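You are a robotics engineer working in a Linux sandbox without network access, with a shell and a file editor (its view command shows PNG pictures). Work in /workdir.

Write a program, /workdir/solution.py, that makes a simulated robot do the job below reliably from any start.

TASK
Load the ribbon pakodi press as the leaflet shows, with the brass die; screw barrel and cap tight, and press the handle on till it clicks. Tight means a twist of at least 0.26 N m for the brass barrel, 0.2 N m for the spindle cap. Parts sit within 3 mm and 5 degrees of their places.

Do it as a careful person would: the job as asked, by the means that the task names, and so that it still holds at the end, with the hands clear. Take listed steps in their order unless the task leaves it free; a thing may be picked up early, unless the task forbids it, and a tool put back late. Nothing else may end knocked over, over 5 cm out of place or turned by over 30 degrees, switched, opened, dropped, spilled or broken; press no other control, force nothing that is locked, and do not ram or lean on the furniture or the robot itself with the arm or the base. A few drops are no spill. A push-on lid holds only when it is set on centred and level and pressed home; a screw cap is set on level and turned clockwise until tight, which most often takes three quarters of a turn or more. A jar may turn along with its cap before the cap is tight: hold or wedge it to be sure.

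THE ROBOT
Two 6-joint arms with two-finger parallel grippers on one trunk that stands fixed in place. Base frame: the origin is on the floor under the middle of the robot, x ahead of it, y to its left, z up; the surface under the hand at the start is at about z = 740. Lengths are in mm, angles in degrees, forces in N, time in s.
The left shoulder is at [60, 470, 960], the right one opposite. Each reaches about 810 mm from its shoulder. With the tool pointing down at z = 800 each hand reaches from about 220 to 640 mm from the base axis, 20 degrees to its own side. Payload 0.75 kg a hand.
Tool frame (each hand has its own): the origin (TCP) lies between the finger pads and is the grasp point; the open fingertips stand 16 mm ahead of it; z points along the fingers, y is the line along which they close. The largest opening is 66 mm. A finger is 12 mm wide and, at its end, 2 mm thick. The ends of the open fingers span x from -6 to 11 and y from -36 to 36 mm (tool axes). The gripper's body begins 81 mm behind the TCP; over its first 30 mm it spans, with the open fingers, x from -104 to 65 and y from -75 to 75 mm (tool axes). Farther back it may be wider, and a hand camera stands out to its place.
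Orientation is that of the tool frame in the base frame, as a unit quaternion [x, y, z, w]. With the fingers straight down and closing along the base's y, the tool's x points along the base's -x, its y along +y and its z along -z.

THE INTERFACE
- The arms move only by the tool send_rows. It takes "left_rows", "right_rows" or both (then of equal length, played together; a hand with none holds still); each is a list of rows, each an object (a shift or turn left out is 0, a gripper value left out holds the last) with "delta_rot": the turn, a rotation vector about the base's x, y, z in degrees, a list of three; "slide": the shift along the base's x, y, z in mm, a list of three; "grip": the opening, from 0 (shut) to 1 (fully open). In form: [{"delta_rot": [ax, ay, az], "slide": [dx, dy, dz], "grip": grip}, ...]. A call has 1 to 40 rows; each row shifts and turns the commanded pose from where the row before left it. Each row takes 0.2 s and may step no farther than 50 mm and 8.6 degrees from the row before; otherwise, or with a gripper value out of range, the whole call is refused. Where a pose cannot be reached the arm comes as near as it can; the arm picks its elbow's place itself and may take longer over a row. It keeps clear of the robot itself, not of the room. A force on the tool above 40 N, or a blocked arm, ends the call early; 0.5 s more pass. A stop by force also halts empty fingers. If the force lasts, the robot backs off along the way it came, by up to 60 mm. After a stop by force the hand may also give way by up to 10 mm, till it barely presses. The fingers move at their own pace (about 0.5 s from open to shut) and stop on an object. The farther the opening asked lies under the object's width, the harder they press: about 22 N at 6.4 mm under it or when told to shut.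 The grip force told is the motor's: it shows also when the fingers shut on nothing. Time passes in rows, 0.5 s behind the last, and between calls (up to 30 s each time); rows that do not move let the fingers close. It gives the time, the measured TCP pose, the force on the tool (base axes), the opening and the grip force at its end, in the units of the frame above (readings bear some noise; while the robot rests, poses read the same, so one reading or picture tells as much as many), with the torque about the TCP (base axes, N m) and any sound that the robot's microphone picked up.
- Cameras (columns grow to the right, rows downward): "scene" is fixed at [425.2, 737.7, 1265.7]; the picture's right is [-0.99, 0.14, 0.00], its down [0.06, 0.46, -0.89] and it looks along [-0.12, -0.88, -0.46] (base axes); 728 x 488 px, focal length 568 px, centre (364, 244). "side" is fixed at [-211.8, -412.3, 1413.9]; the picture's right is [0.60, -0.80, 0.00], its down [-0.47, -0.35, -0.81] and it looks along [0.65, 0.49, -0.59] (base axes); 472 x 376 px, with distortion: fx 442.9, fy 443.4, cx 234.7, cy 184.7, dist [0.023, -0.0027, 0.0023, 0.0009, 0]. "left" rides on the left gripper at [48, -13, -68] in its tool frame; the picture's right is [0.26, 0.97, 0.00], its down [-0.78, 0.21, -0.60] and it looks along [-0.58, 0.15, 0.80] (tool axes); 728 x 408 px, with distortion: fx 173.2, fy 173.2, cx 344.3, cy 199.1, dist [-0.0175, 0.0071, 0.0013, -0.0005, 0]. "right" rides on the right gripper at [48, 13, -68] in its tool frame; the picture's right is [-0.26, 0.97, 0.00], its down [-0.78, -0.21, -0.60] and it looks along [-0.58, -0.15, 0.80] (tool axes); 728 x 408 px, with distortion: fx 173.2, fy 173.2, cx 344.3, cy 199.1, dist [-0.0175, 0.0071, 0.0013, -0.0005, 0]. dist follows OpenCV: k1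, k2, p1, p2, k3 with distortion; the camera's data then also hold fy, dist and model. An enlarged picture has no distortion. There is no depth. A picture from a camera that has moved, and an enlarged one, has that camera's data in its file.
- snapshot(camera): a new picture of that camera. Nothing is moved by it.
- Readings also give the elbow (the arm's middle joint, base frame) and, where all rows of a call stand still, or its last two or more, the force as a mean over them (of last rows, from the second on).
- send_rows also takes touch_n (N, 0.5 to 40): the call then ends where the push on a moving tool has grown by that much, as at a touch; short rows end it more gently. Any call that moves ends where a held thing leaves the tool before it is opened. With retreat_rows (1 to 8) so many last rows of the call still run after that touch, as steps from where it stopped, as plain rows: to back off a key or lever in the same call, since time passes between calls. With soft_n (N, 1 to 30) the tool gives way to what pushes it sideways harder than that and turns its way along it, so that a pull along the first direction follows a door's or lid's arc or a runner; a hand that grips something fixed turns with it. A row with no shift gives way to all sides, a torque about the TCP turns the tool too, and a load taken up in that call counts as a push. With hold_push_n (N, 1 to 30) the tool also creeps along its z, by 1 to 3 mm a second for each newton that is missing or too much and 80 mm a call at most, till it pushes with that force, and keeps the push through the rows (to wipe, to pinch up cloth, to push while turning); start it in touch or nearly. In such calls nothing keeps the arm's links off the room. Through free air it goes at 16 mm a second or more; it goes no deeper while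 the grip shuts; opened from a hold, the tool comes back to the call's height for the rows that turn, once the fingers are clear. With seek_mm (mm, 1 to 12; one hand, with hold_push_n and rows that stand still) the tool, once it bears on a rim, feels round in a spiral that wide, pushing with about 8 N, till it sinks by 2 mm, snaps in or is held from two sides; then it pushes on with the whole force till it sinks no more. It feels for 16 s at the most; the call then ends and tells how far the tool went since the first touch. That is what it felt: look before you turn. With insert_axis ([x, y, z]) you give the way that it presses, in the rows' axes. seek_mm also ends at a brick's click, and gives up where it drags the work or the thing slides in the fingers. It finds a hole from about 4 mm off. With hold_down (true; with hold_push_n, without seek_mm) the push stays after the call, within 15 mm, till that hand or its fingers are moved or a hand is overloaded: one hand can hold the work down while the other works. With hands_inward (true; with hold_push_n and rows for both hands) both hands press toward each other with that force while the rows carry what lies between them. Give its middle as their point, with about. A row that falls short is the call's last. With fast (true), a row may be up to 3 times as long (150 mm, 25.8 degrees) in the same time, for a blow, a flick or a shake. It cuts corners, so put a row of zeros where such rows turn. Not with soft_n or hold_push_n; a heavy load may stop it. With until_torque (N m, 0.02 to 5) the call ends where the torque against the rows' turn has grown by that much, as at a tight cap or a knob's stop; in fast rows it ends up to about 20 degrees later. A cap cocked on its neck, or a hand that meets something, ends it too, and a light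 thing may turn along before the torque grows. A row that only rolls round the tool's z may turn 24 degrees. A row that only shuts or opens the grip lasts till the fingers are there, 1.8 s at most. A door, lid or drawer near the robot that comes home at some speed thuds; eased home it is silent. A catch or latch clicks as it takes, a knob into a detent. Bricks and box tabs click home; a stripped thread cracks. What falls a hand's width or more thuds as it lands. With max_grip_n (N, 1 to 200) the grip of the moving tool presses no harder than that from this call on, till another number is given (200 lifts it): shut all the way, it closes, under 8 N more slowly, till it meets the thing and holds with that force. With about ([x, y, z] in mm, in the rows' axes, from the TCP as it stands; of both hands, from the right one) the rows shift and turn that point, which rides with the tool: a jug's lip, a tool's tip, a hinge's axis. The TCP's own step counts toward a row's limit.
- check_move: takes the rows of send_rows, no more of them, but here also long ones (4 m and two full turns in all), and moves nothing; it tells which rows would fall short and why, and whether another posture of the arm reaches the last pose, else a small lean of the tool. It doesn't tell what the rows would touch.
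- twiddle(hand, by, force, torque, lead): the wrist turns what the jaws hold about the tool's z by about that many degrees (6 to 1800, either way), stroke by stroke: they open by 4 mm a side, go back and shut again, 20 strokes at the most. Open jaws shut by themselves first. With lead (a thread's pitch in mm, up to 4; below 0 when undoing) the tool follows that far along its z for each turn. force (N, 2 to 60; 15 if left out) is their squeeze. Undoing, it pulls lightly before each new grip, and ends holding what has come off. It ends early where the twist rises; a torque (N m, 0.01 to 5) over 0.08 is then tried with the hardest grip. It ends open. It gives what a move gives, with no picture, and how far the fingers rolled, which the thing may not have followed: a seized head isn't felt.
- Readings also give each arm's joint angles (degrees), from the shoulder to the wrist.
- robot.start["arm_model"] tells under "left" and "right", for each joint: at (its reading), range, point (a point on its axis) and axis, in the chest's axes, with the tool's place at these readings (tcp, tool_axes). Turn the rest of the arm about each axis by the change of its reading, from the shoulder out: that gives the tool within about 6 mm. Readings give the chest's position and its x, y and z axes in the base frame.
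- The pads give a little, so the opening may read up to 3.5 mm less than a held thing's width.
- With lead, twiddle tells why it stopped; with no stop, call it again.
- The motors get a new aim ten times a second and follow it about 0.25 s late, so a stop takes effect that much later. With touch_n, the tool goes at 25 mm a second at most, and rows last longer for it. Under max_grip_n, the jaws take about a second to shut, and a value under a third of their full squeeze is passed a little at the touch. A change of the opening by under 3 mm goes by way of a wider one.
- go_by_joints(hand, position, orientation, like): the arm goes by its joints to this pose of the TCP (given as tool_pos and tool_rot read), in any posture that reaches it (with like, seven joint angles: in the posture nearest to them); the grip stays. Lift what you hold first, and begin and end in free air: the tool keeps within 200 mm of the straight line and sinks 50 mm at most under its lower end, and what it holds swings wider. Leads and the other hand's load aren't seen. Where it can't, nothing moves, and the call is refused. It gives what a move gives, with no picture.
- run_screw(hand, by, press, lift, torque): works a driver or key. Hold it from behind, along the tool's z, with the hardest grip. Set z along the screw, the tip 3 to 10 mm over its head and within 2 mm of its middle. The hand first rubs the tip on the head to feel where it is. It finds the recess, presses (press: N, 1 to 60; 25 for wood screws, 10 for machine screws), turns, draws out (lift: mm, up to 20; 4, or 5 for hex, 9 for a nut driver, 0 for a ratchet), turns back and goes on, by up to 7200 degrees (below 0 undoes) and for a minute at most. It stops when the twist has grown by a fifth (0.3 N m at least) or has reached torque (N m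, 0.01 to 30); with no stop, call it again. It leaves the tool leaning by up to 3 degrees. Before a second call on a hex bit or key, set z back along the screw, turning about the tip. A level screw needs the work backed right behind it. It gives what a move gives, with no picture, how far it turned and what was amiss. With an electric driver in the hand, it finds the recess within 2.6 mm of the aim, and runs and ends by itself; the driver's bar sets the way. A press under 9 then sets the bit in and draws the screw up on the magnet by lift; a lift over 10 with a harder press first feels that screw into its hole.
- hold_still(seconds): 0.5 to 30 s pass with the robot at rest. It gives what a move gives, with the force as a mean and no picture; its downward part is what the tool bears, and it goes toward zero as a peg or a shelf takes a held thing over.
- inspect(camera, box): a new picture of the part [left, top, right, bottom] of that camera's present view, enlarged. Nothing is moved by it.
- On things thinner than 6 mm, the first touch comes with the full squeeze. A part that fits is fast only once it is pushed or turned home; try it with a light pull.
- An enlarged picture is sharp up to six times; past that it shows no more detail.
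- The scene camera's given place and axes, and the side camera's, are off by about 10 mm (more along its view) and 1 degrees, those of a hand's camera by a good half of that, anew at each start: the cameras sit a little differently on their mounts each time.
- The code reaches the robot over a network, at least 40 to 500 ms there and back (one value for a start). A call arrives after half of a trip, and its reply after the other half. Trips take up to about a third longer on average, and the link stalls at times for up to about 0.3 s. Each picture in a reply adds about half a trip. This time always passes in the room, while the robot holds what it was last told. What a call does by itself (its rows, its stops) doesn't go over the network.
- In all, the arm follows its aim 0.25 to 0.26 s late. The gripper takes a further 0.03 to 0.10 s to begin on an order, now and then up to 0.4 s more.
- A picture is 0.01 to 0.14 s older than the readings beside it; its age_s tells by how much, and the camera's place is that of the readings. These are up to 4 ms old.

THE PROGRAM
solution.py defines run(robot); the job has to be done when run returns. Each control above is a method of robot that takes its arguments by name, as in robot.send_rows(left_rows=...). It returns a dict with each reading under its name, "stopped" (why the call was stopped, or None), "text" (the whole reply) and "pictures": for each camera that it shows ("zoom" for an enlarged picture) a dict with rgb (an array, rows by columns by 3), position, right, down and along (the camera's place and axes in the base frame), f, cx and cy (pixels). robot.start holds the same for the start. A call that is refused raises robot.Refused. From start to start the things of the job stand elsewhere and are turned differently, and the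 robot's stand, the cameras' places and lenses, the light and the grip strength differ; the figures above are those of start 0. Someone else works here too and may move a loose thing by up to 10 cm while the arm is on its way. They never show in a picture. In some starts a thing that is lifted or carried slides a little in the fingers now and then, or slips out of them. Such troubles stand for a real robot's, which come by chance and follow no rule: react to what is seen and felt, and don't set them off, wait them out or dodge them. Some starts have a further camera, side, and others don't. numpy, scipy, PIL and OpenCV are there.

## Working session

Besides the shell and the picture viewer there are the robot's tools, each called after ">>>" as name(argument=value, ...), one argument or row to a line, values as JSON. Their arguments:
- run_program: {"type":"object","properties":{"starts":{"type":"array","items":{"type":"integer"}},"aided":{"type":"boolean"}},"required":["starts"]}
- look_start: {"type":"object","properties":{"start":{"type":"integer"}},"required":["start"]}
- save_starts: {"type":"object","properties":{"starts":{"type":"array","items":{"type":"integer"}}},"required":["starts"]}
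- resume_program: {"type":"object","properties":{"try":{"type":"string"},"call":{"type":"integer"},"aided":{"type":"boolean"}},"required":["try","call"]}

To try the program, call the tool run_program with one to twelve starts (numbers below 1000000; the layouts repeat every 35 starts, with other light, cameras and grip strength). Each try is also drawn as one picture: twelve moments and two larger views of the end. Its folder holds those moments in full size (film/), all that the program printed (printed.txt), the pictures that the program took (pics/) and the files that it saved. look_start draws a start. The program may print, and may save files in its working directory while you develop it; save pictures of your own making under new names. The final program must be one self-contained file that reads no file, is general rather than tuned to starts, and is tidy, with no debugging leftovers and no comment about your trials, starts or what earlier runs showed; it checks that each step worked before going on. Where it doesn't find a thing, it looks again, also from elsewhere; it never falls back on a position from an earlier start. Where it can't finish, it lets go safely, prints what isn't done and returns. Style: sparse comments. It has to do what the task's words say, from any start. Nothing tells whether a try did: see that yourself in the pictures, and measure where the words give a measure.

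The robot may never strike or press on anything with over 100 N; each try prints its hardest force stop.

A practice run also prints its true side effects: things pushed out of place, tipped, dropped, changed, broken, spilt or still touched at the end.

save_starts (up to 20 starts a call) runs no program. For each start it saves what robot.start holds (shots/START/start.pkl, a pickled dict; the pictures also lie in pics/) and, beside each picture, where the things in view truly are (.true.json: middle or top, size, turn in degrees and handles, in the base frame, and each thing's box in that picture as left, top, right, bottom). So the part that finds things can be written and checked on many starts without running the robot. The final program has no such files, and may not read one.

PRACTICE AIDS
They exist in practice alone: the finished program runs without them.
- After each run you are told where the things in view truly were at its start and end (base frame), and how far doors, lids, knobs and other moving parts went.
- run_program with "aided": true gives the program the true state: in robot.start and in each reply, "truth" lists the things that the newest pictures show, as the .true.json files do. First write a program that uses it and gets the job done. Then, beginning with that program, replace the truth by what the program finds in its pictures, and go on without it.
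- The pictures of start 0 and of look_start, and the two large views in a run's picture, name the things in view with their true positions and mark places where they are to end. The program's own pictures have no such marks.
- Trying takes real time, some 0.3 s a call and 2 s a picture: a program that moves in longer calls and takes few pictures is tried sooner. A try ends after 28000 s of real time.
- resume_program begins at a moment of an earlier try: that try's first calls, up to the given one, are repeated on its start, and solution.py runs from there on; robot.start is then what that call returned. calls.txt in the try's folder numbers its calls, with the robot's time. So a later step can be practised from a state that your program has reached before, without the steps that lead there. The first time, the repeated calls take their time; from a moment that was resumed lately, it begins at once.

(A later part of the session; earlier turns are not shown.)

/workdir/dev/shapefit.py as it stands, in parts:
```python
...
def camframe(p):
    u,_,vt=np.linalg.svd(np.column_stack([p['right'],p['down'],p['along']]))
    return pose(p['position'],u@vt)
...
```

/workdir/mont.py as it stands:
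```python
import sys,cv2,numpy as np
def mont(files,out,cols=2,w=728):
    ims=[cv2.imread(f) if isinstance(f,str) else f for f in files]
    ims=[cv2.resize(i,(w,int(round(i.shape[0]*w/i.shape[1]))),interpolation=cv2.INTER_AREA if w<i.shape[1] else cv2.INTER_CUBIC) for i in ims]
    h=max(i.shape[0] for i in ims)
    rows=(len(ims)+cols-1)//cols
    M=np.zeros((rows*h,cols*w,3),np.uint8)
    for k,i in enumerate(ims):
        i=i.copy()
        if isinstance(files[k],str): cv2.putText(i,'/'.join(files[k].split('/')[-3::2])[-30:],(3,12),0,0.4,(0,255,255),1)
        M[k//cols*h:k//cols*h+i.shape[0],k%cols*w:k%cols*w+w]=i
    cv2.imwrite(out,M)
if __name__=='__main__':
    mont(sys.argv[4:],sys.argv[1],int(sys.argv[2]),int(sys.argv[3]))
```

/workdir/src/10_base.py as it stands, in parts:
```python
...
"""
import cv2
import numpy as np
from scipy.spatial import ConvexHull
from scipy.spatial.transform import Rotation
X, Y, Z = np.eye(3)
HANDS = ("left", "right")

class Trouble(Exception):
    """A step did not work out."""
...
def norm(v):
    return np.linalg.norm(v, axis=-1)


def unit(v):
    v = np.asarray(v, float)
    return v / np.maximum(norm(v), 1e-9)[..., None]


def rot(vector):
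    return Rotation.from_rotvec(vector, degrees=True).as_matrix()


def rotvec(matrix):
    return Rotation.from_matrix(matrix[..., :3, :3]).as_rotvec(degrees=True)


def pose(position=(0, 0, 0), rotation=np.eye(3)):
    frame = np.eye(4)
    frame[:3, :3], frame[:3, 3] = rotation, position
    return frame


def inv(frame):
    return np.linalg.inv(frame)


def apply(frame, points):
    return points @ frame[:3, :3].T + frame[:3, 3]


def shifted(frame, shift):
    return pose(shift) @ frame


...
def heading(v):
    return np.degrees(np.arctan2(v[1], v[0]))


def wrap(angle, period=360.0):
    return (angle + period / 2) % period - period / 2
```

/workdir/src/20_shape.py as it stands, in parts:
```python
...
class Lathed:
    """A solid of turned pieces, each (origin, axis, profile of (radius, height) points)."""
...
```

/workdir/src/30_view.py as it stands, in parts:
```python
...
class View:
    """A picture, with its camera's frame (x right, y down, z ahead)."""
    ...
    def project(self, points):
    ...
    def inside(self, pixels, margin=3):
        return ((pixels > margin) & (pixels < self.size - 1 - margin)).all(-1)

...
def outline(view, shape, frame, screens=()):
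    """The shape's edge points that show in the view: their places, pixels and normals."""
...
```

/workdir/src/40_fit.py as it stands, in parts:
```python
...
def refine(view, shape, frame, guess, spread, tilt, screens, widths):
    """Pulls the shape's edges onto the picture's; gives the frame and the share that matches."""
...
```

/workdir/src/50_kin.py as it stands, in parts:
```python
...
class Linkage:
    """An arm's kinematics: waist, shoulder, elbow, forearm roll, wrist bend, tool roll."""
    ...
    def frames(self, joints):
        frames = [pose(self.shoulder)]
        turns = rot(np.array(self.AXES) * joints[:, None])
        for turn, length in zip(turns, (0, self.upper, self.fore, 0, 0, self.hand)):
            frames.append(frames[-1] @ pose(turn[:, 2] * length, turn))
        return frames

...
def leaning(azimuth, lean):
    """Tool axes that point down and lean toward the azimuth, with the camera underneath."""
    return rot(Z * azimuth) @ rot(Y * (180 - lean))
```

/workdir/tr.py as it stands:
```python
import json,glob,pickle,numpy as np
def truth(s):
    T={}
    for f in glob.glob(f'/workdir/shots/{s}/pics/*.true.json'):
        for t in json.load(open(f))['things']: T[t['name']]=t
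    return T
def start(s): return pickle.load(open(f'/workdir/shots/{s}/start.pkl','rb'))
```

View /tmp/a.png

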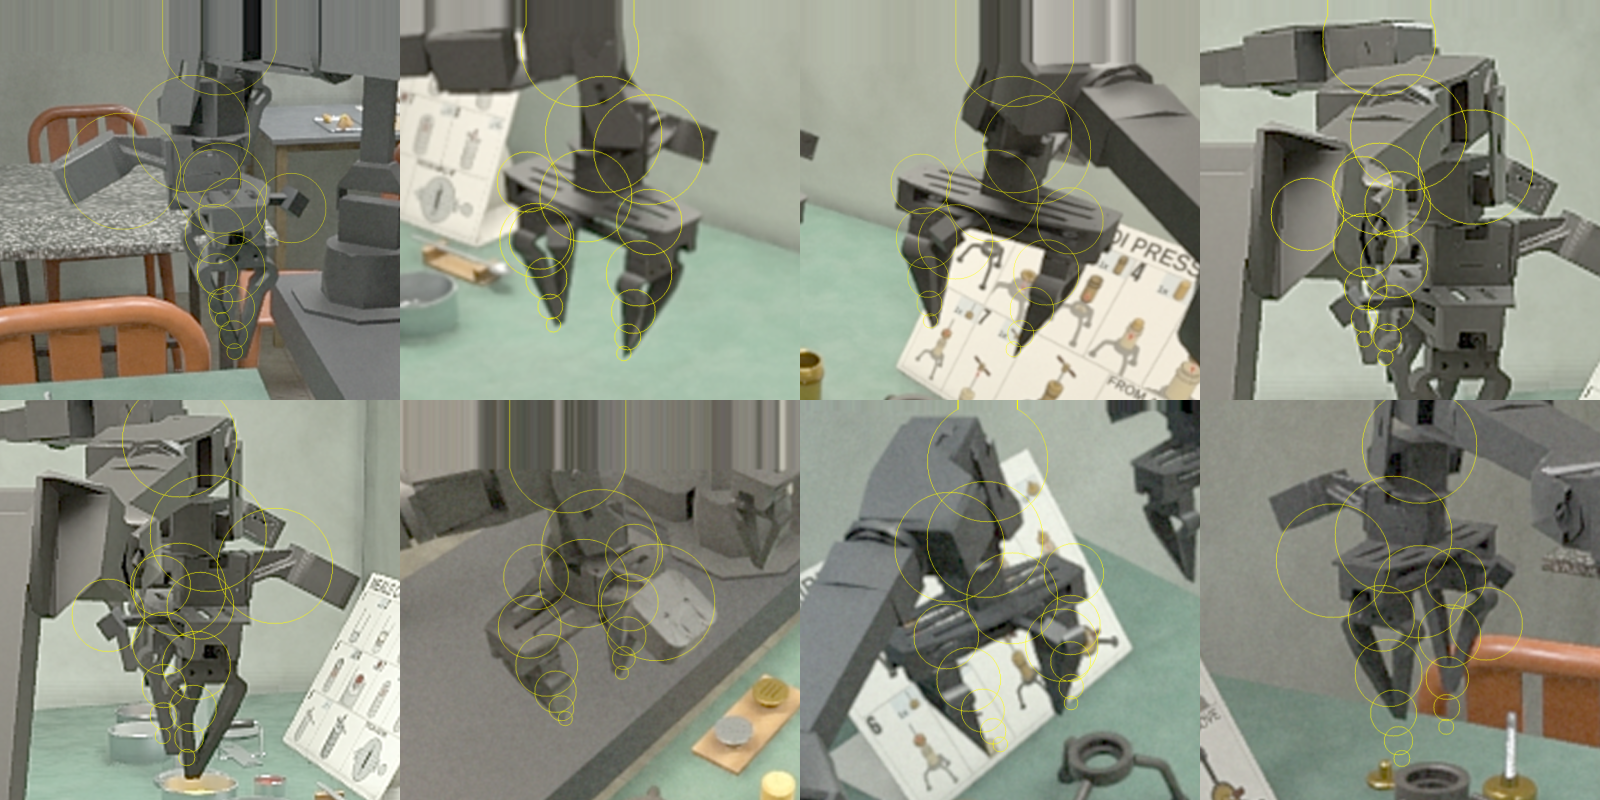

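```bash
cd /workdir && python3 - <<'E'
import re
s=open('src/20_shape.py').read()
if 'class Hull' not in s:
    s+='''class Hull:
    """A convex solid."""

    def __init__(self, corners):
        self.planes = ConvexHull(corners).equations

    def hides(self, eye, points):
        rate = (points - eye) @ self.planes[:, :3].T
        t = -(self.planes @ np.r_[eye, 1]) / (rate + 1e-12)
        return np.where(rate < 0, t, 0).max(1, initial=0) < np.where(rate > 0, t, 1).min(1, initial=1)


class Fingers:
    """The two fingers at an opening, in the tool frame: the edges that the hand's camera sees."""

    def __init__(self, width):
        lines, self.hulls = [], []
        for side in (1, -1):
            inner = np.array([8.5, side * width / 2, 16])
            outer, far = inner + 2 * side * Y, inner - 9.9 * X
            up_outer, up_inner, up_far = np.array([[0.199, 0.438, -1], [0.196, 0.099, -1], [-0.36, 0.099, -1]]) * (1, side, 1)
            lines += [(outer, outer + 40 * up_outer, 36), (outer, inner, 3), (inner, far, 14),
                      (far, far + 50 * up_far, 40), (inner + 24 * up_inner, inner + 50 * up_inner, 16)]
            corners = [outer, inner, far, outer + 70 * up_outer, inner + 70 * up_inner, far + 70 * up_far]
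            self.hulls.append(Hull([c + 0.6 * d for c in corners for d in (X, -X, Y, -Y, Z)]))
        self.points = np.vstack([a + np.outer((np.arange(n) + 0.5) / n, b - a) for a, b, n in lines])
        self.tangents = np.vstack([np.tile(unit(b - a), (n, 1)) for a, b, n in lines])

    def edges(self, eye):
        return self.points, self.tangents

    def hides(self, eye, points):
        return np.any([hull.hides(eye, points) for hull in self.hulls], 0)


'''
    open('src/20_shape.py','w').write(s)
E
cat > src/25_parts.py <<'E'
# ---------------------------------------------------------------- the press

@dataclass(eq=False)
class Part:
    """A part's frame has its origin in the middle of its underside."""
    name: str
    shape: Lathed
    bulk: list            # upright cylinders (x, y, radius, top) that hold it
    waist: float = 0      # height at which it is gripped
    width: float = 0      # its width there
    pad: float = 0        # how far ahead of the TCP the fingers meet it
    squeeze: float = 200  # grip force limit, N
    mouth: float = 0      # height over the stand's feet of the rim or tip that it goes onto
    seat: float = 0       # height over the stand's feet of its underside when it is home

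    @property
    def height(self):
        return self.shape.points[:, 2].max()


def upright(*profile):
    return (0, 0, 0), Z, profile


def tube(a, b, radius):
    return a, b - a, [(0, 0), (radius, 0), (radius, norm(b - a)), (0, norm(b - a))], "smooth"


LEGS = [rot(Z * angle) @ X for angle in (0, 120, 240)]
STAND = Part(
    "stand",
    Lathed(upright((18.4, 80), (35.9, 80), (35.9, 102), (27.35, 102), (25.35, 100), (25.35, 88), (18.4, 88), (18.4, 80)),
           *(tube(37 * leg + 84 * Z, 64 * leg + 74.1 * Z, 7.25) for leg in LEGS),
           *(tube(71.7 * leg + 66 * Z, 88 * leg + 12 * Z, 7.25) for leg in LEGS),
           *((88 * leg, Z, [(0, 0), (13.9, 0), (14.7, 1.15), (9.2, 15.25), (0, 15.25)]) for leg in LEGS), spacing=3),
    [(0, 0, 36, 102)] + [(*(out * leg[:2]), radius, top) for leg in LEGS
                         for out, radius, top in ((46, 10, 90), (64, 12, 82), (76, 12, 60), (88, 15, 25))])
DIE = Part(
    "brass die",
    Lathed(upright((0, 0), (24, 0), (24.5, 0.5), (24.5, 3.3), (23.95, 4), (0, 4)), spacing=2),
    [(0, 0, 25, 4), (0, 0, 55, -12)], waist=2, width=49, pad=11.5, mouth=102, seat=88)
BARREL = Part(
    "barrel",
    Lathed(upright((22.15, 0), (24, 0), (25, 1), (25, 10.7), (25, 67.6), (28, 67.6), (28, 72.8), (25, 72.8),
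                   (25, 89.6), (23.9, 90), (22.15, 90), (22.15, 0))),
    [(0, 0, 28, 90)], waist=70.2, width=56, pad=5, mouth=102, seat=92)
DOUGH = Part(
    "dough roll",
    Lathed(upright((0, 0), (14.8, 0), (18.8, 4), (18.8, 62), (14.8, 66), (0, 66))),
    [(0, 0, 19, 66)], waist=56, width=37.6, pad=10, squeeze=4, mouth=182, seat=92)
PISTON = Part(
    "piston",
    Lathed(upright((0, 0), (20.5, 0), (21.5, 1), (21.5, 7), (20.5, 8), (7, 8), (7, 25), (6, 26), (0, 26)), spacing=2),
    [(0, 0, 22, 26)], waist=19.5, width=14, pad=10, mouth=182, seat=158)
CAP = Part(
    "spindle cap",
    Lathed(upright((0, 0), (29.45, 0), (29.45, 20.3), (27.05, 24.8), (10.73, 24.8), (10.73, 36.8), (4.91, 36.8),
                   (4.91, 91.7), (3.86, 91.7), (3.86, 103.8), (2.66, 105), (0, 105))),
    [(0, 0, 30, 25), (0, 0, 11, 105)], waist=12, width=58.9, pad=8, mouth=182, seat=162)
HANDLE = Part(
    "handle",
    Lathed(upright((0, 0), (12, 0), (12, 24), (10, 26), (0, 26)),
           ((0, 0, 19), X, [(0, -54), (4.9, -54), (6.82, -50.5), (6.82, -24), (5, -20), (4, -20),
                            (4, 20), (5, 20), (6.82, 24), (6.82, 50.5), (4.9, 54), (0, 54)]), spacing=2),
    [(x, 0, 12, 26) for x in (-44, -22, 0, 22, 44)], waist=13, width=24, pad=8, mouth=267, seat=254)
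ORDER = (DIE, BARREL, DOUGH, PISTON, CAP, HANDLE)


E
cat > src/60_arm.py <<'E'
def camera_frame(picture):
    u, _, vt = np.linalg.svd(np.column_stack([picture["right"], picture["down"], picture["along"]]))
    return pose(picture["position"], u @ vt)


def between(a, b, shift, turn):
    """Frames from a (left out) to b, at most shift mm and turn degrees apart."""
    way, twist = b[:3, 3] - a[:3, 3], rotvec(b @ inv(a))
    count = int(max(norm(way) / shift, norm(twist) / turn)) + 1
    return [pose(a[:3, 3] + t * way, rot(t * twist) @ a[:3, :3]) for t in np.arange(1, count + 1) / count]


class Arm:
    """One arm with its gripper and camera. Postures and frames are true ones: readings plus offsets."""

    def __init__(self, robot, hand):
        self.robot, self.hand, self.side = robot, hand, 1 if hand == "left" else -1
        self.linkage = Linkage(robot.start, hand)
        self.offsets = np.zeros(6)
        self.slack = np.array([0.05, 0.55, 0.22, 0.03, 0.03, 0.03])  # how far friction keeps a joint behind its aim
        self.lead, self.sag = np.zeros(6), np.zeros(6)
        self.read(robot.start)
        self.command, self.goal = self.reading, self.tool
        self.lens = robot.start["pictures"][hand]
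        self.mount = inv(self.reading) @ camera_frame(self.lens)

    def read(self, reply):
        self.reply = reply
        self.reading = pose(reply[self.hand + "_tool_pos"], Rotation.from_quat(reply[self.hand + "_tool_rot"]).as_matrix())
        self.joints = self.linkage.joints(self.reading)
        self.width = reply[self.hand + "_width"]

    @property
    def tool(self):
        return self.linkage.tool(self.joints + self.offsets)

    @property
    def camera(self):
        return self.tool @ self.mount

    def ease(self, frames):
        """Degrees to spare from joint limits, the stretched elbow and the straight wrist."""
        joints = self.linkage.joints(frames) - self.offsets
        return np.minimum(joints - (-120, -60, 16, -115, 14, -165), (120, 82, 150, 115, 115, 165) - joints).min(-1)

    def lifted(self, frame, z):
        """The frame at height z, drawn in toward the shoulder if it would be out of reach there."""
        frame = shifted(frame, (z - frame[2, 3]) * Z)
        wrist = frame[:3, 3] - self.linkage.hand * frame[:3, 2] - self.linkage.shoulder
        reach = np.sqrt((0.985 * (self.linkage.upper + self.linkage.fore)) ** 2 - wrist[2] ** 2)
        return shifted(frame, min(reach - norm(wrist[:2]), 0) * unit(wrist * (1, 1, 0)))

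    def send(self, rows, **options):
        for first in range(0, len(rows), 40):
            self.read(self.robot.send_rows(**{self.hand + "_rows": rows[first:first + 40]}, **options))
            if self.reply["stopped"] or "out of reach" in self.reply["text"]:
                self.command, self.goal, self.lead = self.reading, self.tool, np.zeros(6)
                return False
        return True

    def follow(self, frames, free=True, rest=1, **options):
        """Moves through the frames, leading each joint by its lag. In contact (not free), a frame
        that lies beyond what the hand meets sets how hard it presses."""
        rows, before = [], self.linkage.joints(self.goal) - self.offsets
        for joints in self.linkage.joints(np.array(frames)) - self.offsets:
            self.lead = np.clip(self.lead + 15 * (joints - before), -self.slack, self.slack)
            for aim in between(self.command, self.linkage.tool(joints + self.sag + self.lead), 48, 8.3):
                rows.append({"slide": (aim - self.command)[:3, 3].tolist(),
                             "delta_rot": rotvec(aim @ inv(self.command)).tolist()})
                self.command = aim
            before = joints
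        self.goal = frames[-1]
        if not self.send(rows + [{}] * rest, **options):
            return False
        if free:
            self.sag, self.goal = self.linkage.joints(self.command) - self.lead - self.joints, self.tool
        return True

    def move(self, frame, step=25, **options):
        return self.follow(between(self.goal, frame, step, step / 4), **options)

    def settle(self, frame, step=25, within=0.7):
        """Moves to the frame through free air, and corrects till the readings agree."""
        for _ in range(4):
            if not self.move(frame, step):
                raise Trouble(f"the {self.hand} arm was stopped: {self.reply['stopped'] or 'out of reach'}")
            if norm((frame - self.tool)[:3, 3] * (1, 1, 0.6)) < within:
                return

    def travel(self, frame, z):
        """Goes up to height z, across, and down to the frame."""
        a, b = self.lifted(self.tool, max(z, self.tool[2, 3])), self.lifted(frame, max(z, frame[2, 3]))
        ends = self.linkage.joints(np.array([a, b]))
        count = int(max(norm((b - a)[:3, 3]) / 35, np.ptp(ends, axis=0).max() / 7)) + 2
        across = [self.lifted(self.linkage.tool(joints), height) for joints, height in
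                  zip(np.linspace(*ends, count), np.linspace(a[2, 3], b[2, 3], count))]
        up, down = ([self.lifted(low, height) for height in np.arange(low[2, 3] + 15, high[2, 3], 25)]
                    for low, high in ((self.tool, a), (frame, b)))
        if not self.follow(up + across + down[::-1]):
            raise Trouble(f"the {self.hand} arm was stopped: {self.reply['stopped'] or 'out of reach'}")
        self.settle(frame, within=3)

    def grip(self, width, force=200):
        self.send([{"grip": min(width / OPENING, 1)}, {}], max_grip_n=force)

    def view(self, points=None):
        """A picture from the hand's camera, enlarged about the points; None if they lie outside it."""
        if points is None:
            return View(self.robot.snapshot(camera=self.hand)["pictures"][self.hand], self.camera)
        whole = View(self.lens, self.camera)
        pixels = whole.project(points)
        if whole.inside(pixels).mean() < 0.4:
            return None
        pixels = np.clip(pixels, 0, whole.size)
        half = whole.size * np.clip((np.ptp(pixels, axis=0) / whole.size).max(), 1 / 6, 1) / 2
        middle = np.clip((pixels.min(0) + pixels.max(0)) / 2, half, whole.size - half)
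        box = np.r_[middle - half, middle + half].round().astype(int).tolist()
        return View(self.robot.inspect(camera=self.hand, box=box)["pictures"]["zoom"], self.camera)

    def see(self, shape, guess, spread, tilt, screens=(), above=-np.inf):
        """Looks at the shape (its part above that height) near the guess; gives its frame and the match."""
        points = apply(guess, shape.points[shape.points[:, 2] > above])
        margins = (1.5 * spread + 3) * np.vstack([self.camera[:3, :2].T, -self.camera[:3, :2].T])
        view = self.view((points + margins[:, None]).reshape(-1, 3))
        if view is None:
            return guess, 0.0
        return fit(view, shape, guess, spread, tilt, [*screens, (Fingers(self.width), self.tool)])

    def find_mount(self):
        """Finds where the camera truly sits from how the fingers look."""
        sights = []
        for width in (0.6 * OPENING, 0.8 * OPENING, OPENING):
            self.grip(width)
            view = self.view(apply(self.tool, np.array([[0, -70, 12], [0, 70, 12]])))
            sights.append((view, Fingers(self.width)))
        found = [fit(*sight, self.tool, 5, 0.4)[0] for sight in sights]
        tries = [[refine(*sight, frame, self.tool, 5, 0.4, (), (3, 2, 1.6)) for sight in sights] for frame in found]
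        best = max(tries, key=lambda fits: sum(score for _, score in fits))
        frame, score = max(best, key=lambda pair: pair[1])
        self.mount = inv(frame) @ self.camera
        return score


E
sed -i 's/^import cv2$/from dataclasses import dataclass\n\nimport cv2/; s/^from scipy.spatial import ConvexHull$/from scipy.optimize import least_squares\nfrom scipy.spatial import ConvexHull/; s/^HANDS = ("left", "right")$/HANDS = ("left", "right")\nOPENING = 66.0\nTABLE = 740.0/' src/10_base.py && head -22 src/10_base.py
```

```text
"""Loads the ribbon pakodi press: die, barrel, dough, piston, spindle cap, handle.

The parts are found by fitting their known shapes to the hand cameras' pictures, and every
grasp and insertion is steered by such fits. Lengths are in mm, angles in degrees.
"""
from dataclasses import dataclass

import cv2
import numpy as np
from scipy.optimize import least_squares
from scipy.spatial import ConvexHull
from scipy.spatial.transform import Rotation

X, Y, Z = np.eye(3)
HANDS = ("left", "right")
OPENING = 66.0
TABLE = 740.0


class Trouble(Exception):
    """A step did not work out."""
```

```bash
cd /workdir && python3 - <<'E'
import sys; sys.path.insert(0,'dev')
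from fing import *
from tr import start
S=start(0);p=S['pictures']['scene'];F=camframe(p)
for uv in ((392,140),(610,487),(553,131),(468,160)):
    d=F[:3,:3]@np.array([(uv[0]-364)/568,(uv[1]-244)/568,1])
    print([ (F[:3,3]+d*(z-F[2,3])/d[2]).round() for z in (740,800,833)])
ims=[]
for s in (0,3,7,12,20,25):
    S=start(s)
    for cam in ('scene','side'):
        if cam not in S['pictures']: continue
        p=S['pictures'][cam];v=View(p,camframe(p))
        im=(255*(v.rgb[...,::-1]/255.)**.6).astype('uint8').copy()
        P=np.array([[150,y,833] for y in range(-600,601,30)])
        for u in v.project(P): cv2.circle(im,tuple(int(x) for x in u),2,(0,0,255),-1)
        ims.append(im)
mont(ims[:9],'/tmp/a.png',3,560)
E
```

```text
[array([ 109., -924.,  740.]), array([ 145., -734.,  800.]), array([ 165., -630.,  833.])]
[array([ 99., 350., 740.]), array([136., 394., 800.]), array([157., 419., 833.])]
[array([-420., -948.,  740.]), array([-324., -755.,  800.]), array([-271., -649.,  833.])]
[array([ -67., -714.,  740.]), array([ -11., -548.,  800.]), array([  20., -457.,  833.])]
```

View /tmp/a.png

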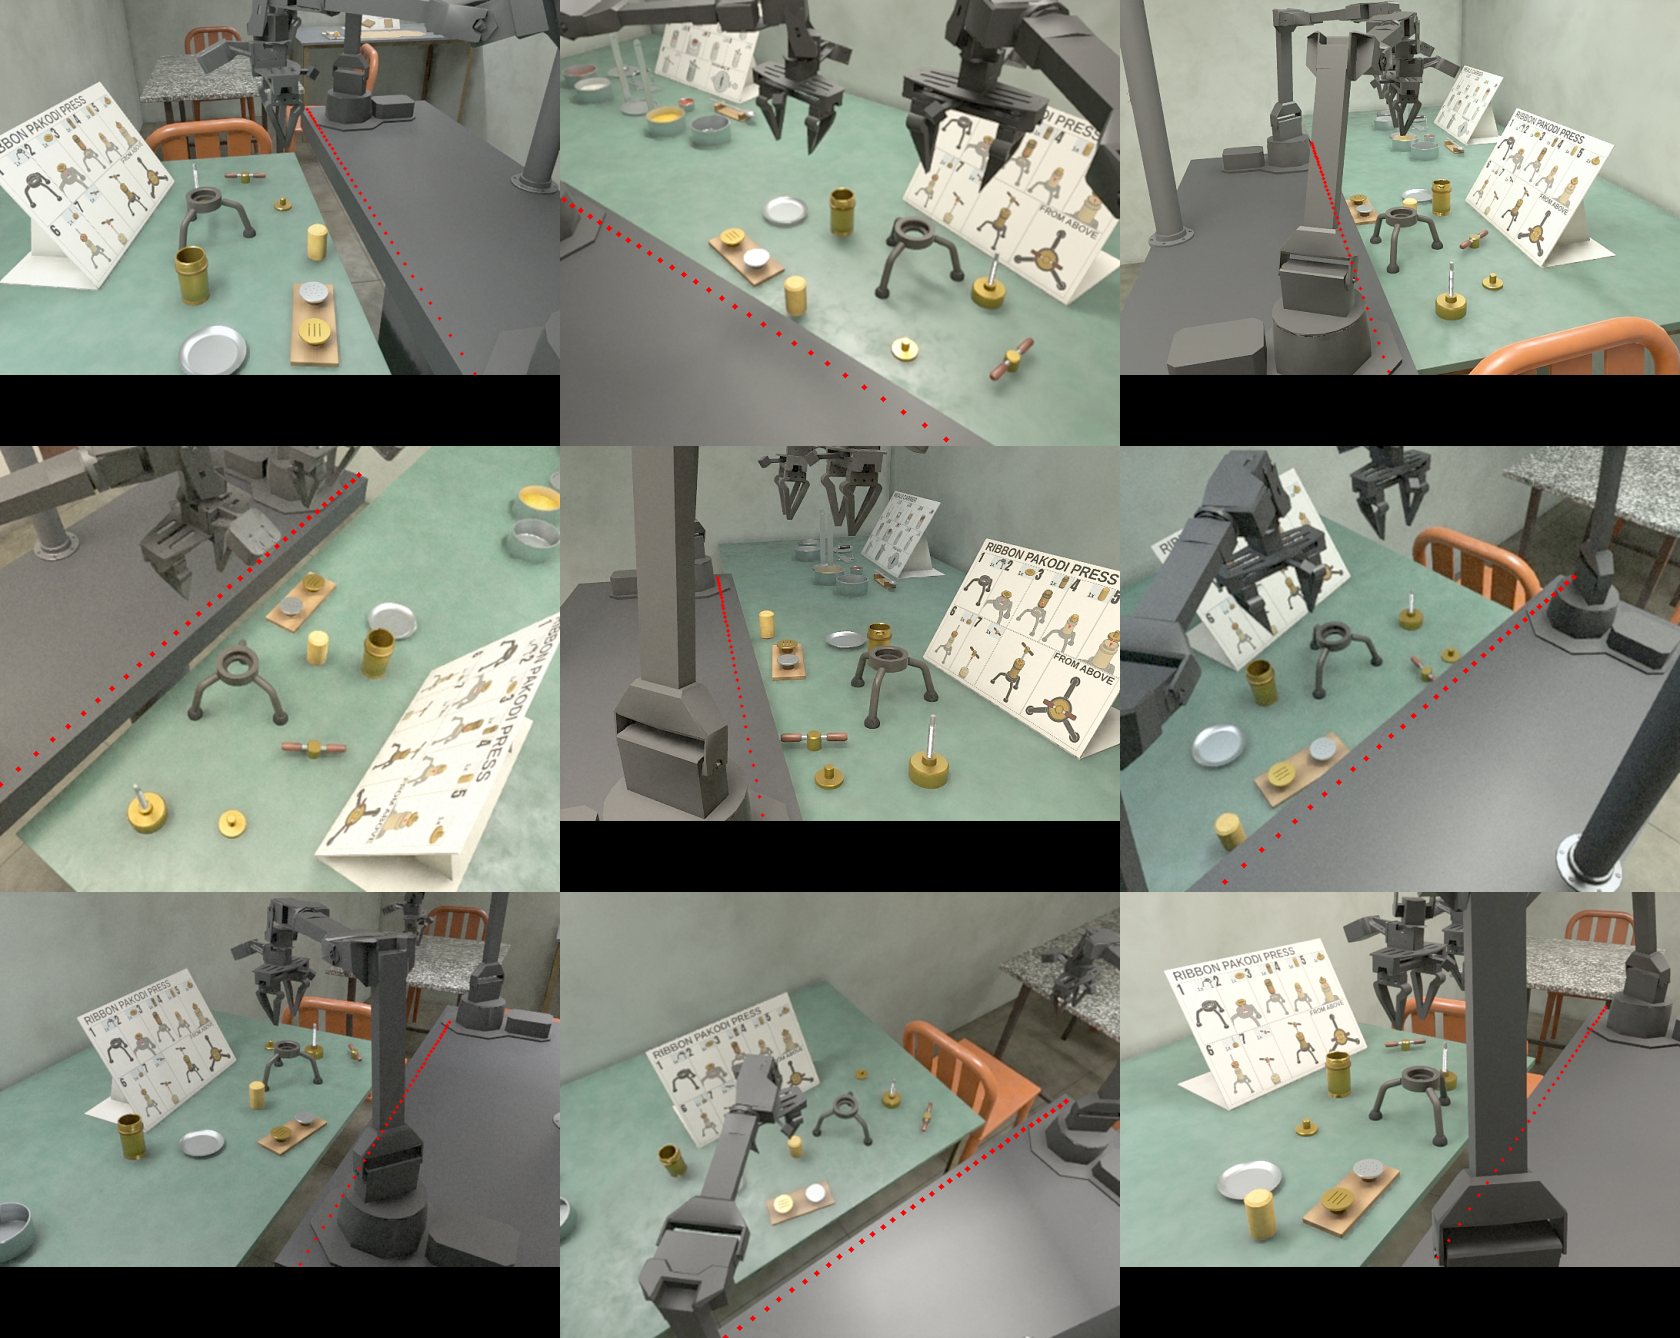

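```bash
cd /workdir && cat > src/70_plan.py <<'E'
# ---------------------------------------------------------------- planning

AZIMUTHS = np.arange(-180, 180, 5.0)
LEANS = np.arange(25, 66, 5.0)
PLATFORM = (172, 835)  # front edge and top of the robot's own stand


def pinch(part):
    """Where the fingers meet the part, in the tool frame."""
    return np.array([3.5, 0, part.pad])


def grasp(part, foot, azimuth, lean):
    """The tool frame that holds the upright part with its underside at foot."""
    axes = leaning(azimuth, lean)
    return pose(foot + part.waist * Z - axes @ pinch(part), axes)


def gape(part):
    return min(part.width + 22, OPENING)


def hand_balls(side, width):
    """Balls (x, y, z, radius) that hold the gripper above its fingertips."""
    half = [(2.5, width / 2 + 5, -5, 10), (1, width / 2 + 9, -26, 17), (0, width / 2 + 14, -58, 27), (0, 56, -96, 26)]
    return np.vstack([half, np.multiply(half, (1, -1, 1, 1)), (52, -13 * side, -77, 15), (0, 0, -100, 34),
                      (-70, 0, -116, 42), (-10, 0, -140, 40), (0, 0, -195, 42)])


def clearance(arm, frames, width, obstacles):
    """How far the gripper stays from the table, the robot's stand and the obstacles."""
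    balls = hand_balls(arm.side, width)
    centres = np.einsum("...ij,nj->...ni", frames[..., :3, :3], balls[:, :3]) + frames[..., None, :3, 3]
    aside = norm(centres[..., None, :2] - obstacles[:, :2]) - obstacles[:, 2]
    over = centres[..., None, 2] - obstacles[:, 3]
    gaps = np.minimum(np.hypot(np.maximum(aside, 0), np.maximum(over, 0)).min(-1),
                      norm(np.maximum(centres[..., ::2] - PLATFORM, 0)) - 15)
    return (np.minimum(gaps, centres[..., 2] - TABLE + 8) - balls[:, 3]).min(-1)


def strain(arm, part, foot, lean, rise, obstacles):
    """For each azimuth, how awkward it is to hold the part at foot and raise it; over 1 is too much."""
    low = np.array([grasp(part, foot, azimuth, lean) for azimuth in AZIMUTHS])
    frames = np.array([low, shifted(low, rise / 2 * Z), shifted(low, rise * Z)])
    return np.exp(-arm.ease(frames).min(0) / 9) + np.exp((4 - clearance(arm, frames, gape(part), obstacles).min(0)) / 9)


def pick_strain(arm, part, frame, lean, obstacles):
    cost = strain(arm, part, frame[:3, 3], lean, 50, obstacles)
    if part is HANDLE:
        cost += (wrap(AZIMUTHS - heading(frame[:3, 0]), 180) / 22) ** 4
    return cost


def place_strain(arm, part, stand, lean, obstacles):
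    depth = min(part.mouth - part.seat, part.waist - 2)
    return strain(arm, part, apply(stand, (part.mouth - depth) * Z), lean, depth + 20, obstacles)


E
cat > dev/load.py <<'E'
import sys,glob,pickle,json
sys.path.insert(0,'/workdir')
for _f in sorted(glob.glob('/workdir/src/*.py')): exec(compile(open(_f).read(),_f,'exec'))
from mont import mont
from tr import truth,start
np.set_printoptions(suppress=True,linewidth=200,precision=2)
NAMES={STAND:'press stand',DIE:'slotted die',BARREL:'brass barrel',DOUGH:'dough roll',PISTON:'brass piston',CAP:'spindle cap',HANDLE:'cross handle'}
def tframe(t):
    y=t['yaw'];c=np.array([*t['centre'][:2],t['foot_top_z'][0]])
    F=pose(c,rot(Z*y))
    return F@pose([0,-22,0],rot(Z*90)) if t['name']=='press stand' else F
def draw(view,items,scale=1,gamma=0.7):
    im=(255*(view.rgb[...,::-1]/255.)**gamma).astype('uint8')
    im=cv2.resize(im,None,fx=scale,fy=scale,interpolation=cv2.INTER_CUBIC)
    for k,it in enumerate(items):
        _,px,_=outline(view,*it)
        for u in (px+.5)*scale-.5: cv2.circle(im,tuple(int(x*16) for x in u),16,[(255,0,255),(255,255,0),(0,0,255)][k%3],-1,cv2.LINE_AA,4)
    return im
class Fake:
    def __init__(s,n): s.start=start(n)
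E
cat > dev/plan_test.py <<'E'
from load import *
for s in range(35):
    T=truth(s);P={p:tframe(T[n]) for p,n in NAMES.items()};arms=[Arm(Fake(s),h) for h in HANDS]
    extra=[(*T['sev die']['centre'][:2],25,770)]
    if 'leaflet' in T:
        L=tframe(T['leaflet']);ax=L[:3,1]*np.sign(L[0,1])
        for u in range(-210,211,30):
            for d,top in((-66,100),(0,270)): extra.append((*(L[:3,3]+u*L[:3,0]+d*ax)[:2],30,740+top))
    out=[]
    for part in ORDER:
        ob=lambda skip:np.array(extra+[(*apply(F,np.array([x,y,0]))[:2],r,F[2,3]+t) for p,F in P.items() if p not in skip for x,y,r,t in p.bulk])
        opts=[]
        for a in arms:
            for lean in LEANS:
                c1=pick_strain(a,part,P[part],lean,ob([part]));c2=place_strain(a,part,P[STAND],lean,ob([STAND,*ORDER[:ORDER.index(part)+1]]))
                opts.append((c1.min()+c2.min()+abs(lean-40)*.006,a.hand[0],lean,AZIMUTHS[c1.argmin()],c1.min(),c2.min()))
        o=min(opts);out.append('%s%2d %4d %4.2f %4.2f'%(o[1:4]+tuple(min(x,9.99) for x in o[4:]))+('!' if max(o[4:])>.9 else ' '))
        P[part]=shifted(P[STAND],part.seat*Z)
    print('%2d'%s,'|'.join(out))
E
cd dev && time python3 plan_test.py
```

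```text
Traceback (most recent call last):
  File "/workdir/dev/plan_test.py", line 15, in <module>
    c1=pick_strain(a,part,P[part],lean,ob([part]));c2=place_strain(a,part,P[STAND],lean,ob([STAND,*ORDER[:ORDER.index(part)+1]]))
  File "/workdir/src/70_plan.py", line 49, in pick_strain
    cost = strain(arm, part, frame[:3, 3], lean, 50, obstacles)
  File "/workdir/src/70_plan.py", line 45, in strain
    return np.exp(-arm.ease(frames).min(0) / 9) + np.exp((4 - clearance(arm, frames, gape(part), obstacles).min(0)) / 9)
                   ~~~~~~~~^^^^^^^^
  File "/workdir/src/60_arm.py", line 43, in ease
    joints = self.linkage.joints(frames) - self.offsets
             ~~~~~~~~~~~~~~~~~~~^^^^^^^^
  File "/workdir/src/50_kin.py", line 39, in joints
    forearm = Rotation.from_euler("ZY", np.stack([waist, shoulder + elbow], -1))
  File "scipy/spatial/transform/_rotation.pyx", line 1428, in scipy.spatial.transform._rotation.Rotation.from_euler
  File "scipy/spatial/transform/_rotation.pyx", line 541, in scipy.spatial.transform._rotation._format_angles
ValueError: Expected `angles` to be at most 2-dimensional with width equal to number of axes specified, got (3, 72, 2) for shape

real	0m0.363s
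user	0m0.481s
sys	0m0.034s
```

```bash
cd /workdir && python3 - <<'E'
s=open('src/50_kin.py').read()
s=s.replace('''np.stack([waist, shoulder + elbow], -1))
        m = forearm.inv().as_matrix() @ tool[..., :3, :3]''','''np.stack([waist, shoulder + elbow], -1).reshape(-1, 2))
        m = forearm.inv().as_matrix().reshape(*x.shape, 3, 3) @ tool[..., :3, :3]''')
s=s.replace('''    return rot(Z * azimuth) @ rot(Y * (180 - lean))''','''    return rot(np.multiply.outer(azimuth, Z)) @ rot(Y * (180 - lean))''')
open('src/50_kin.py','w').write(s)
s=open('src/10_base.py').read()
s=s.replace('''    frame = np.eye(4)
    frame[:3, :3], frame[:3, 3] = rotation, position
''','''    frame = np.tile(np.eye(4), (*np.shape(position)[:-1], 1, 1))
    frame[..., :3, :3], frame[..., :3, 3] = rotation, position
''')
open('src/10_base.py','w').write(s)
s=open('src/70_plan.py').read()
s=s.replace("np.array([grasp(part, foot, azimuth, lean) for azimuth in AZIMUTHS])","grasp(part, foot, AZIMUTHS, lean)")
open('src/70_plan.py','w').write(s)
E
cd dev && time python3 plan_test.py
```

```text
 0 l35 -105 0.07 0.10 |l40   10 0.04 0.06 |r40  125 0.07 0.02 |r40  120 0.10 0.02 |r40   85 0.21 0.02 |r35  -15 0.31 0.01 
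 1 l25 -155 0.18 0.03 |l40    0 0.05 0.02 |l35  -95 0.06 0.01 |r30  120 0.09 0.01 |r35  -25 0.22 0.01 |r40   60 0.54 0.00 
 2 l40 -115 0.10 0.26 |r40  110 0.05 0.02 |l55  -80 0.05 0.15 |r40   65 0.16 0.02 |r40  -15 0.19 0.02 |r35   -5 0.76 0.02 
 3 l25 -155 0.26 0.02 |l40   50 0.06 0.01 |l40 -120 0.02 0.01 |r40  100 0.08 0.01 |r30  -40 0.19 0.01 |r25   25 0.29 0.01 
 4 l40   55 0.25 0.13 |r40   30 0.15 0.01 |l45   30 0.05 0.12 |r40  -70 0.11 0.01 |r40  -50 0.20 0.01 |r30   45 1.70 0.01!
 5 l35 -105 0.05 0.08 |r40  110 0.04 0.04 |l40  -95 0.04 0.07 |r40  -20 0.08 0.03 |r40   90 0.19 0.03 |r40   90 0.25 0.05 
 6 l40 -105 0.04 0.08 |l40  -85 0.05 0.04 |r40  115 0.04 0.03 |r40   80 0.10 0.03 |r40   80 0.22 0.03 |r40   10 0.60 0.03 
 7 l35 -150 0.10 0.08 |l40  -95 0.04 0.05 |l40 -140 0.35 0.07 |r25  135 0.13 0.01 |r35  -45 0.19 0.01 |r25  160 0.18 0.01 
 8 l40 -105 0.04 0.19 |l45  -85 0.06 0.11 |l50   40 0.04 0.15 |r40   55 0.18 0.06 |r40   85 0.20 0.06 |r45   75 0.45 0.12 
 9 l35 -110 0.07 0.02 |l40 -115 0.04 0.01 |l40  -85 0.03 0.01 |l40 -135 0.10 0.01 |r50   -5 0.29 0.14 |r55 -175 1.48 0.25!
10 l40  -85 0.24 0.15 |r40   20 0.07 0.01 |l45   70 0.15 0.20 |r30  120 0.09 0.01 |r40   90 0.19 0.01 |r25  135 0.19 0.01 
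11 l40 -110 0.07 0.08 |l40   -5 0.10 0.05 |l40  -60 0.06 0.06 |r30   75 0.13 0.01 |r25  -60 0.20 0.01 |r40  -30 0.24 0.00 
12 l40 -105 0.05 0.12 |l40  -50 0.05 0.10 |l45  -85 0.05 0.11 |r40   60 0.21 0.02 |r40   85 0.20 0.02 |r35  -50 0.18 0.02 
13 l30  -95 0.07 0.02 |l40   35 0.02 0.01 |l40   30 0.03 0.01 |r40  -25 0.11 0.03 |r35  100 0.18 0.03 |r35   20 1.27 0.09!
14 l40   65 0.22 0.14 |l45  -85 0.03 0.09 |l50 -100 0.09 0.11 |r45   10 0.12 0.09 |r45   -5 0.38 0.09 |r50   60 0.23 0.14 
15 l30 -105 0.17 0.01 |l40   30 0.03 0.01 |l40   40 0.02 0.01 |r40    0 0.15 0.01 |r40  -25 0.20 0.01 |r30  -55 0.18 0.02 
16 l25 -155 0.22 0.12 |l40   10 0.02 0.05 |l40  -95 0.09 0.05 |r40  -60 0.08 0.00 |r25  140 0.23 0.01 |r25 -175 2.29 0.00!
17 l35 -100 0.06 0.04 |l40  -70 0.11 0.02 |l40  -55 0.06 0.02 |r40   80 0.19 0.01 |r40  105 0.19 0.01 |r40   90 0.21 0.01 
18 l40 -105 0.06 0.14 |l45  -70 0.12 0.09 |l50    5 0.04 0.11 |r40  -20 0.15 0.01 |r40    0 0.20 0.01 |r40   90 0.19 0.01 
19 l25 -115 0.14 0.02 |l30 -180 0.23 0.01 |l40  -55 0.03 0.01 |r30  130 0.09 0.02 |l30 -175 0.19 0.01 |r40  160 0.22 0.02 
20 l25   70 0.06 0.02 |r40   35 0.19 0.01 |l40   50 0.03 0.01 |l40  -75 0.14 0.01 |r40  105 0.19 0.01 |r40   55 0.33 0.01 
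21 l40 -110 0.10 0.10 |l40 -100 0.14 0.06 |l45  -90 0.02 0.08 |r40  125 0.09 0.01 |r35  -35 0.20 0.01 |r40   85 0.21 0.01 
22 l40  -75 0.06 0.03 |l40  -95 0.06 0.02 |l40  -70 0.05 0.01 |l40  -35 5.97 0.01!|l40  -55 6.07 0.01!|l45  -15 0.77 0.01 
23 l40 -115 0.06 0.06 |l40  -70 0.04 0.04 |r40   10 0.05 0.02 |r40  115 0.09 0.02 |r40  -30 0.19 0.02 |r30   -5 1.69 0.11!
24 l25 -105 0.17 0.01 |l40 -100 0.01 0.01 |l40  -70 0.02 0.01 |r40   95 0.10 0.02 |l40  -95 0.24 0.00 |l50 -105 0.97 0.00!
25 l40 -115 0.05 0.10 |l40   10 0.04 0.07 |l45  -90 0.03 0.08 |r25  125 0.11 0.01 |r25  125 0.18 0.01 |r30  -70 0.17 0.01 
26 r30   80 0.16 0.03 |l45  -90 0.05 0.13 |r40  130 0.02 0.01 |r40   80 0.09 0.01 |r25  -75 0.21 0.01 |r40   95 0.20 0.01 
27 l30  -95 0.06 0.02 |l40  -75 0.11 0.01 |l40  -80 0.04 0.01 |r40   75 0.13 0.03 |r45   70 0.73 0.03 |r40   25 1.23 0.04!
28 l30  -90 0.08 0.02 |l40 -110 0.03 0.01 |l40   60 0.02 0.01 |l40   10 0.09 0.01 |l40  -25 0.34 0.01 |r55  100 2.24 0.86!
29 l35  -95 0.06 0.10 |l40  -95 0.03 0.06 |l40 -120 0.02 0.11 |r40  115 0.08 0.03 |r35   75 0.25 0.03 |r35   50 1.43 0.14!
30 r35   75 0.24 0.01 |l50 -110 0.16 0.21 |l55  -65 0.03 0.26 |r30  110 0.09 0.01 |r35  -20 0.18 0.01 |r40   75 0.18 0.01 
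31 l45  -90 0.10 0.19 |r40   -5 0.02 0.03 |l50   65 0.08 0.20 |r35   90 0.09 0.02 |r40  -35 0.20 0.02 |r40   70 0.21 0.02 
32 l35 -100 0.07 0.02 |l40   20 0.08 0.01 |l40   25 0.04 0.01 |r40  -50 0.11 0.02 |r40  110 0.19 0.02 |r30   -5 1.61 0.04!
33 l35  -90 0.06 0.09 |l40   20 0.02 0.06 |l40  -75 0.05 0.10 |r40   95 0.08 0.03 |r40  -15 0.24 0.03 |r40   85 0.28 0.03 
34 l55  -95 0.19 0.44 |l60  -75 0.07 0.36 |l65   50 0.07 0.37 |r40  -15 0.09 0.05 |r40   30 0.34 0.05 |r45   80 0.47 0.10 
real	0m31.096s
user	0m28.852s
sys	0m2.359s
```

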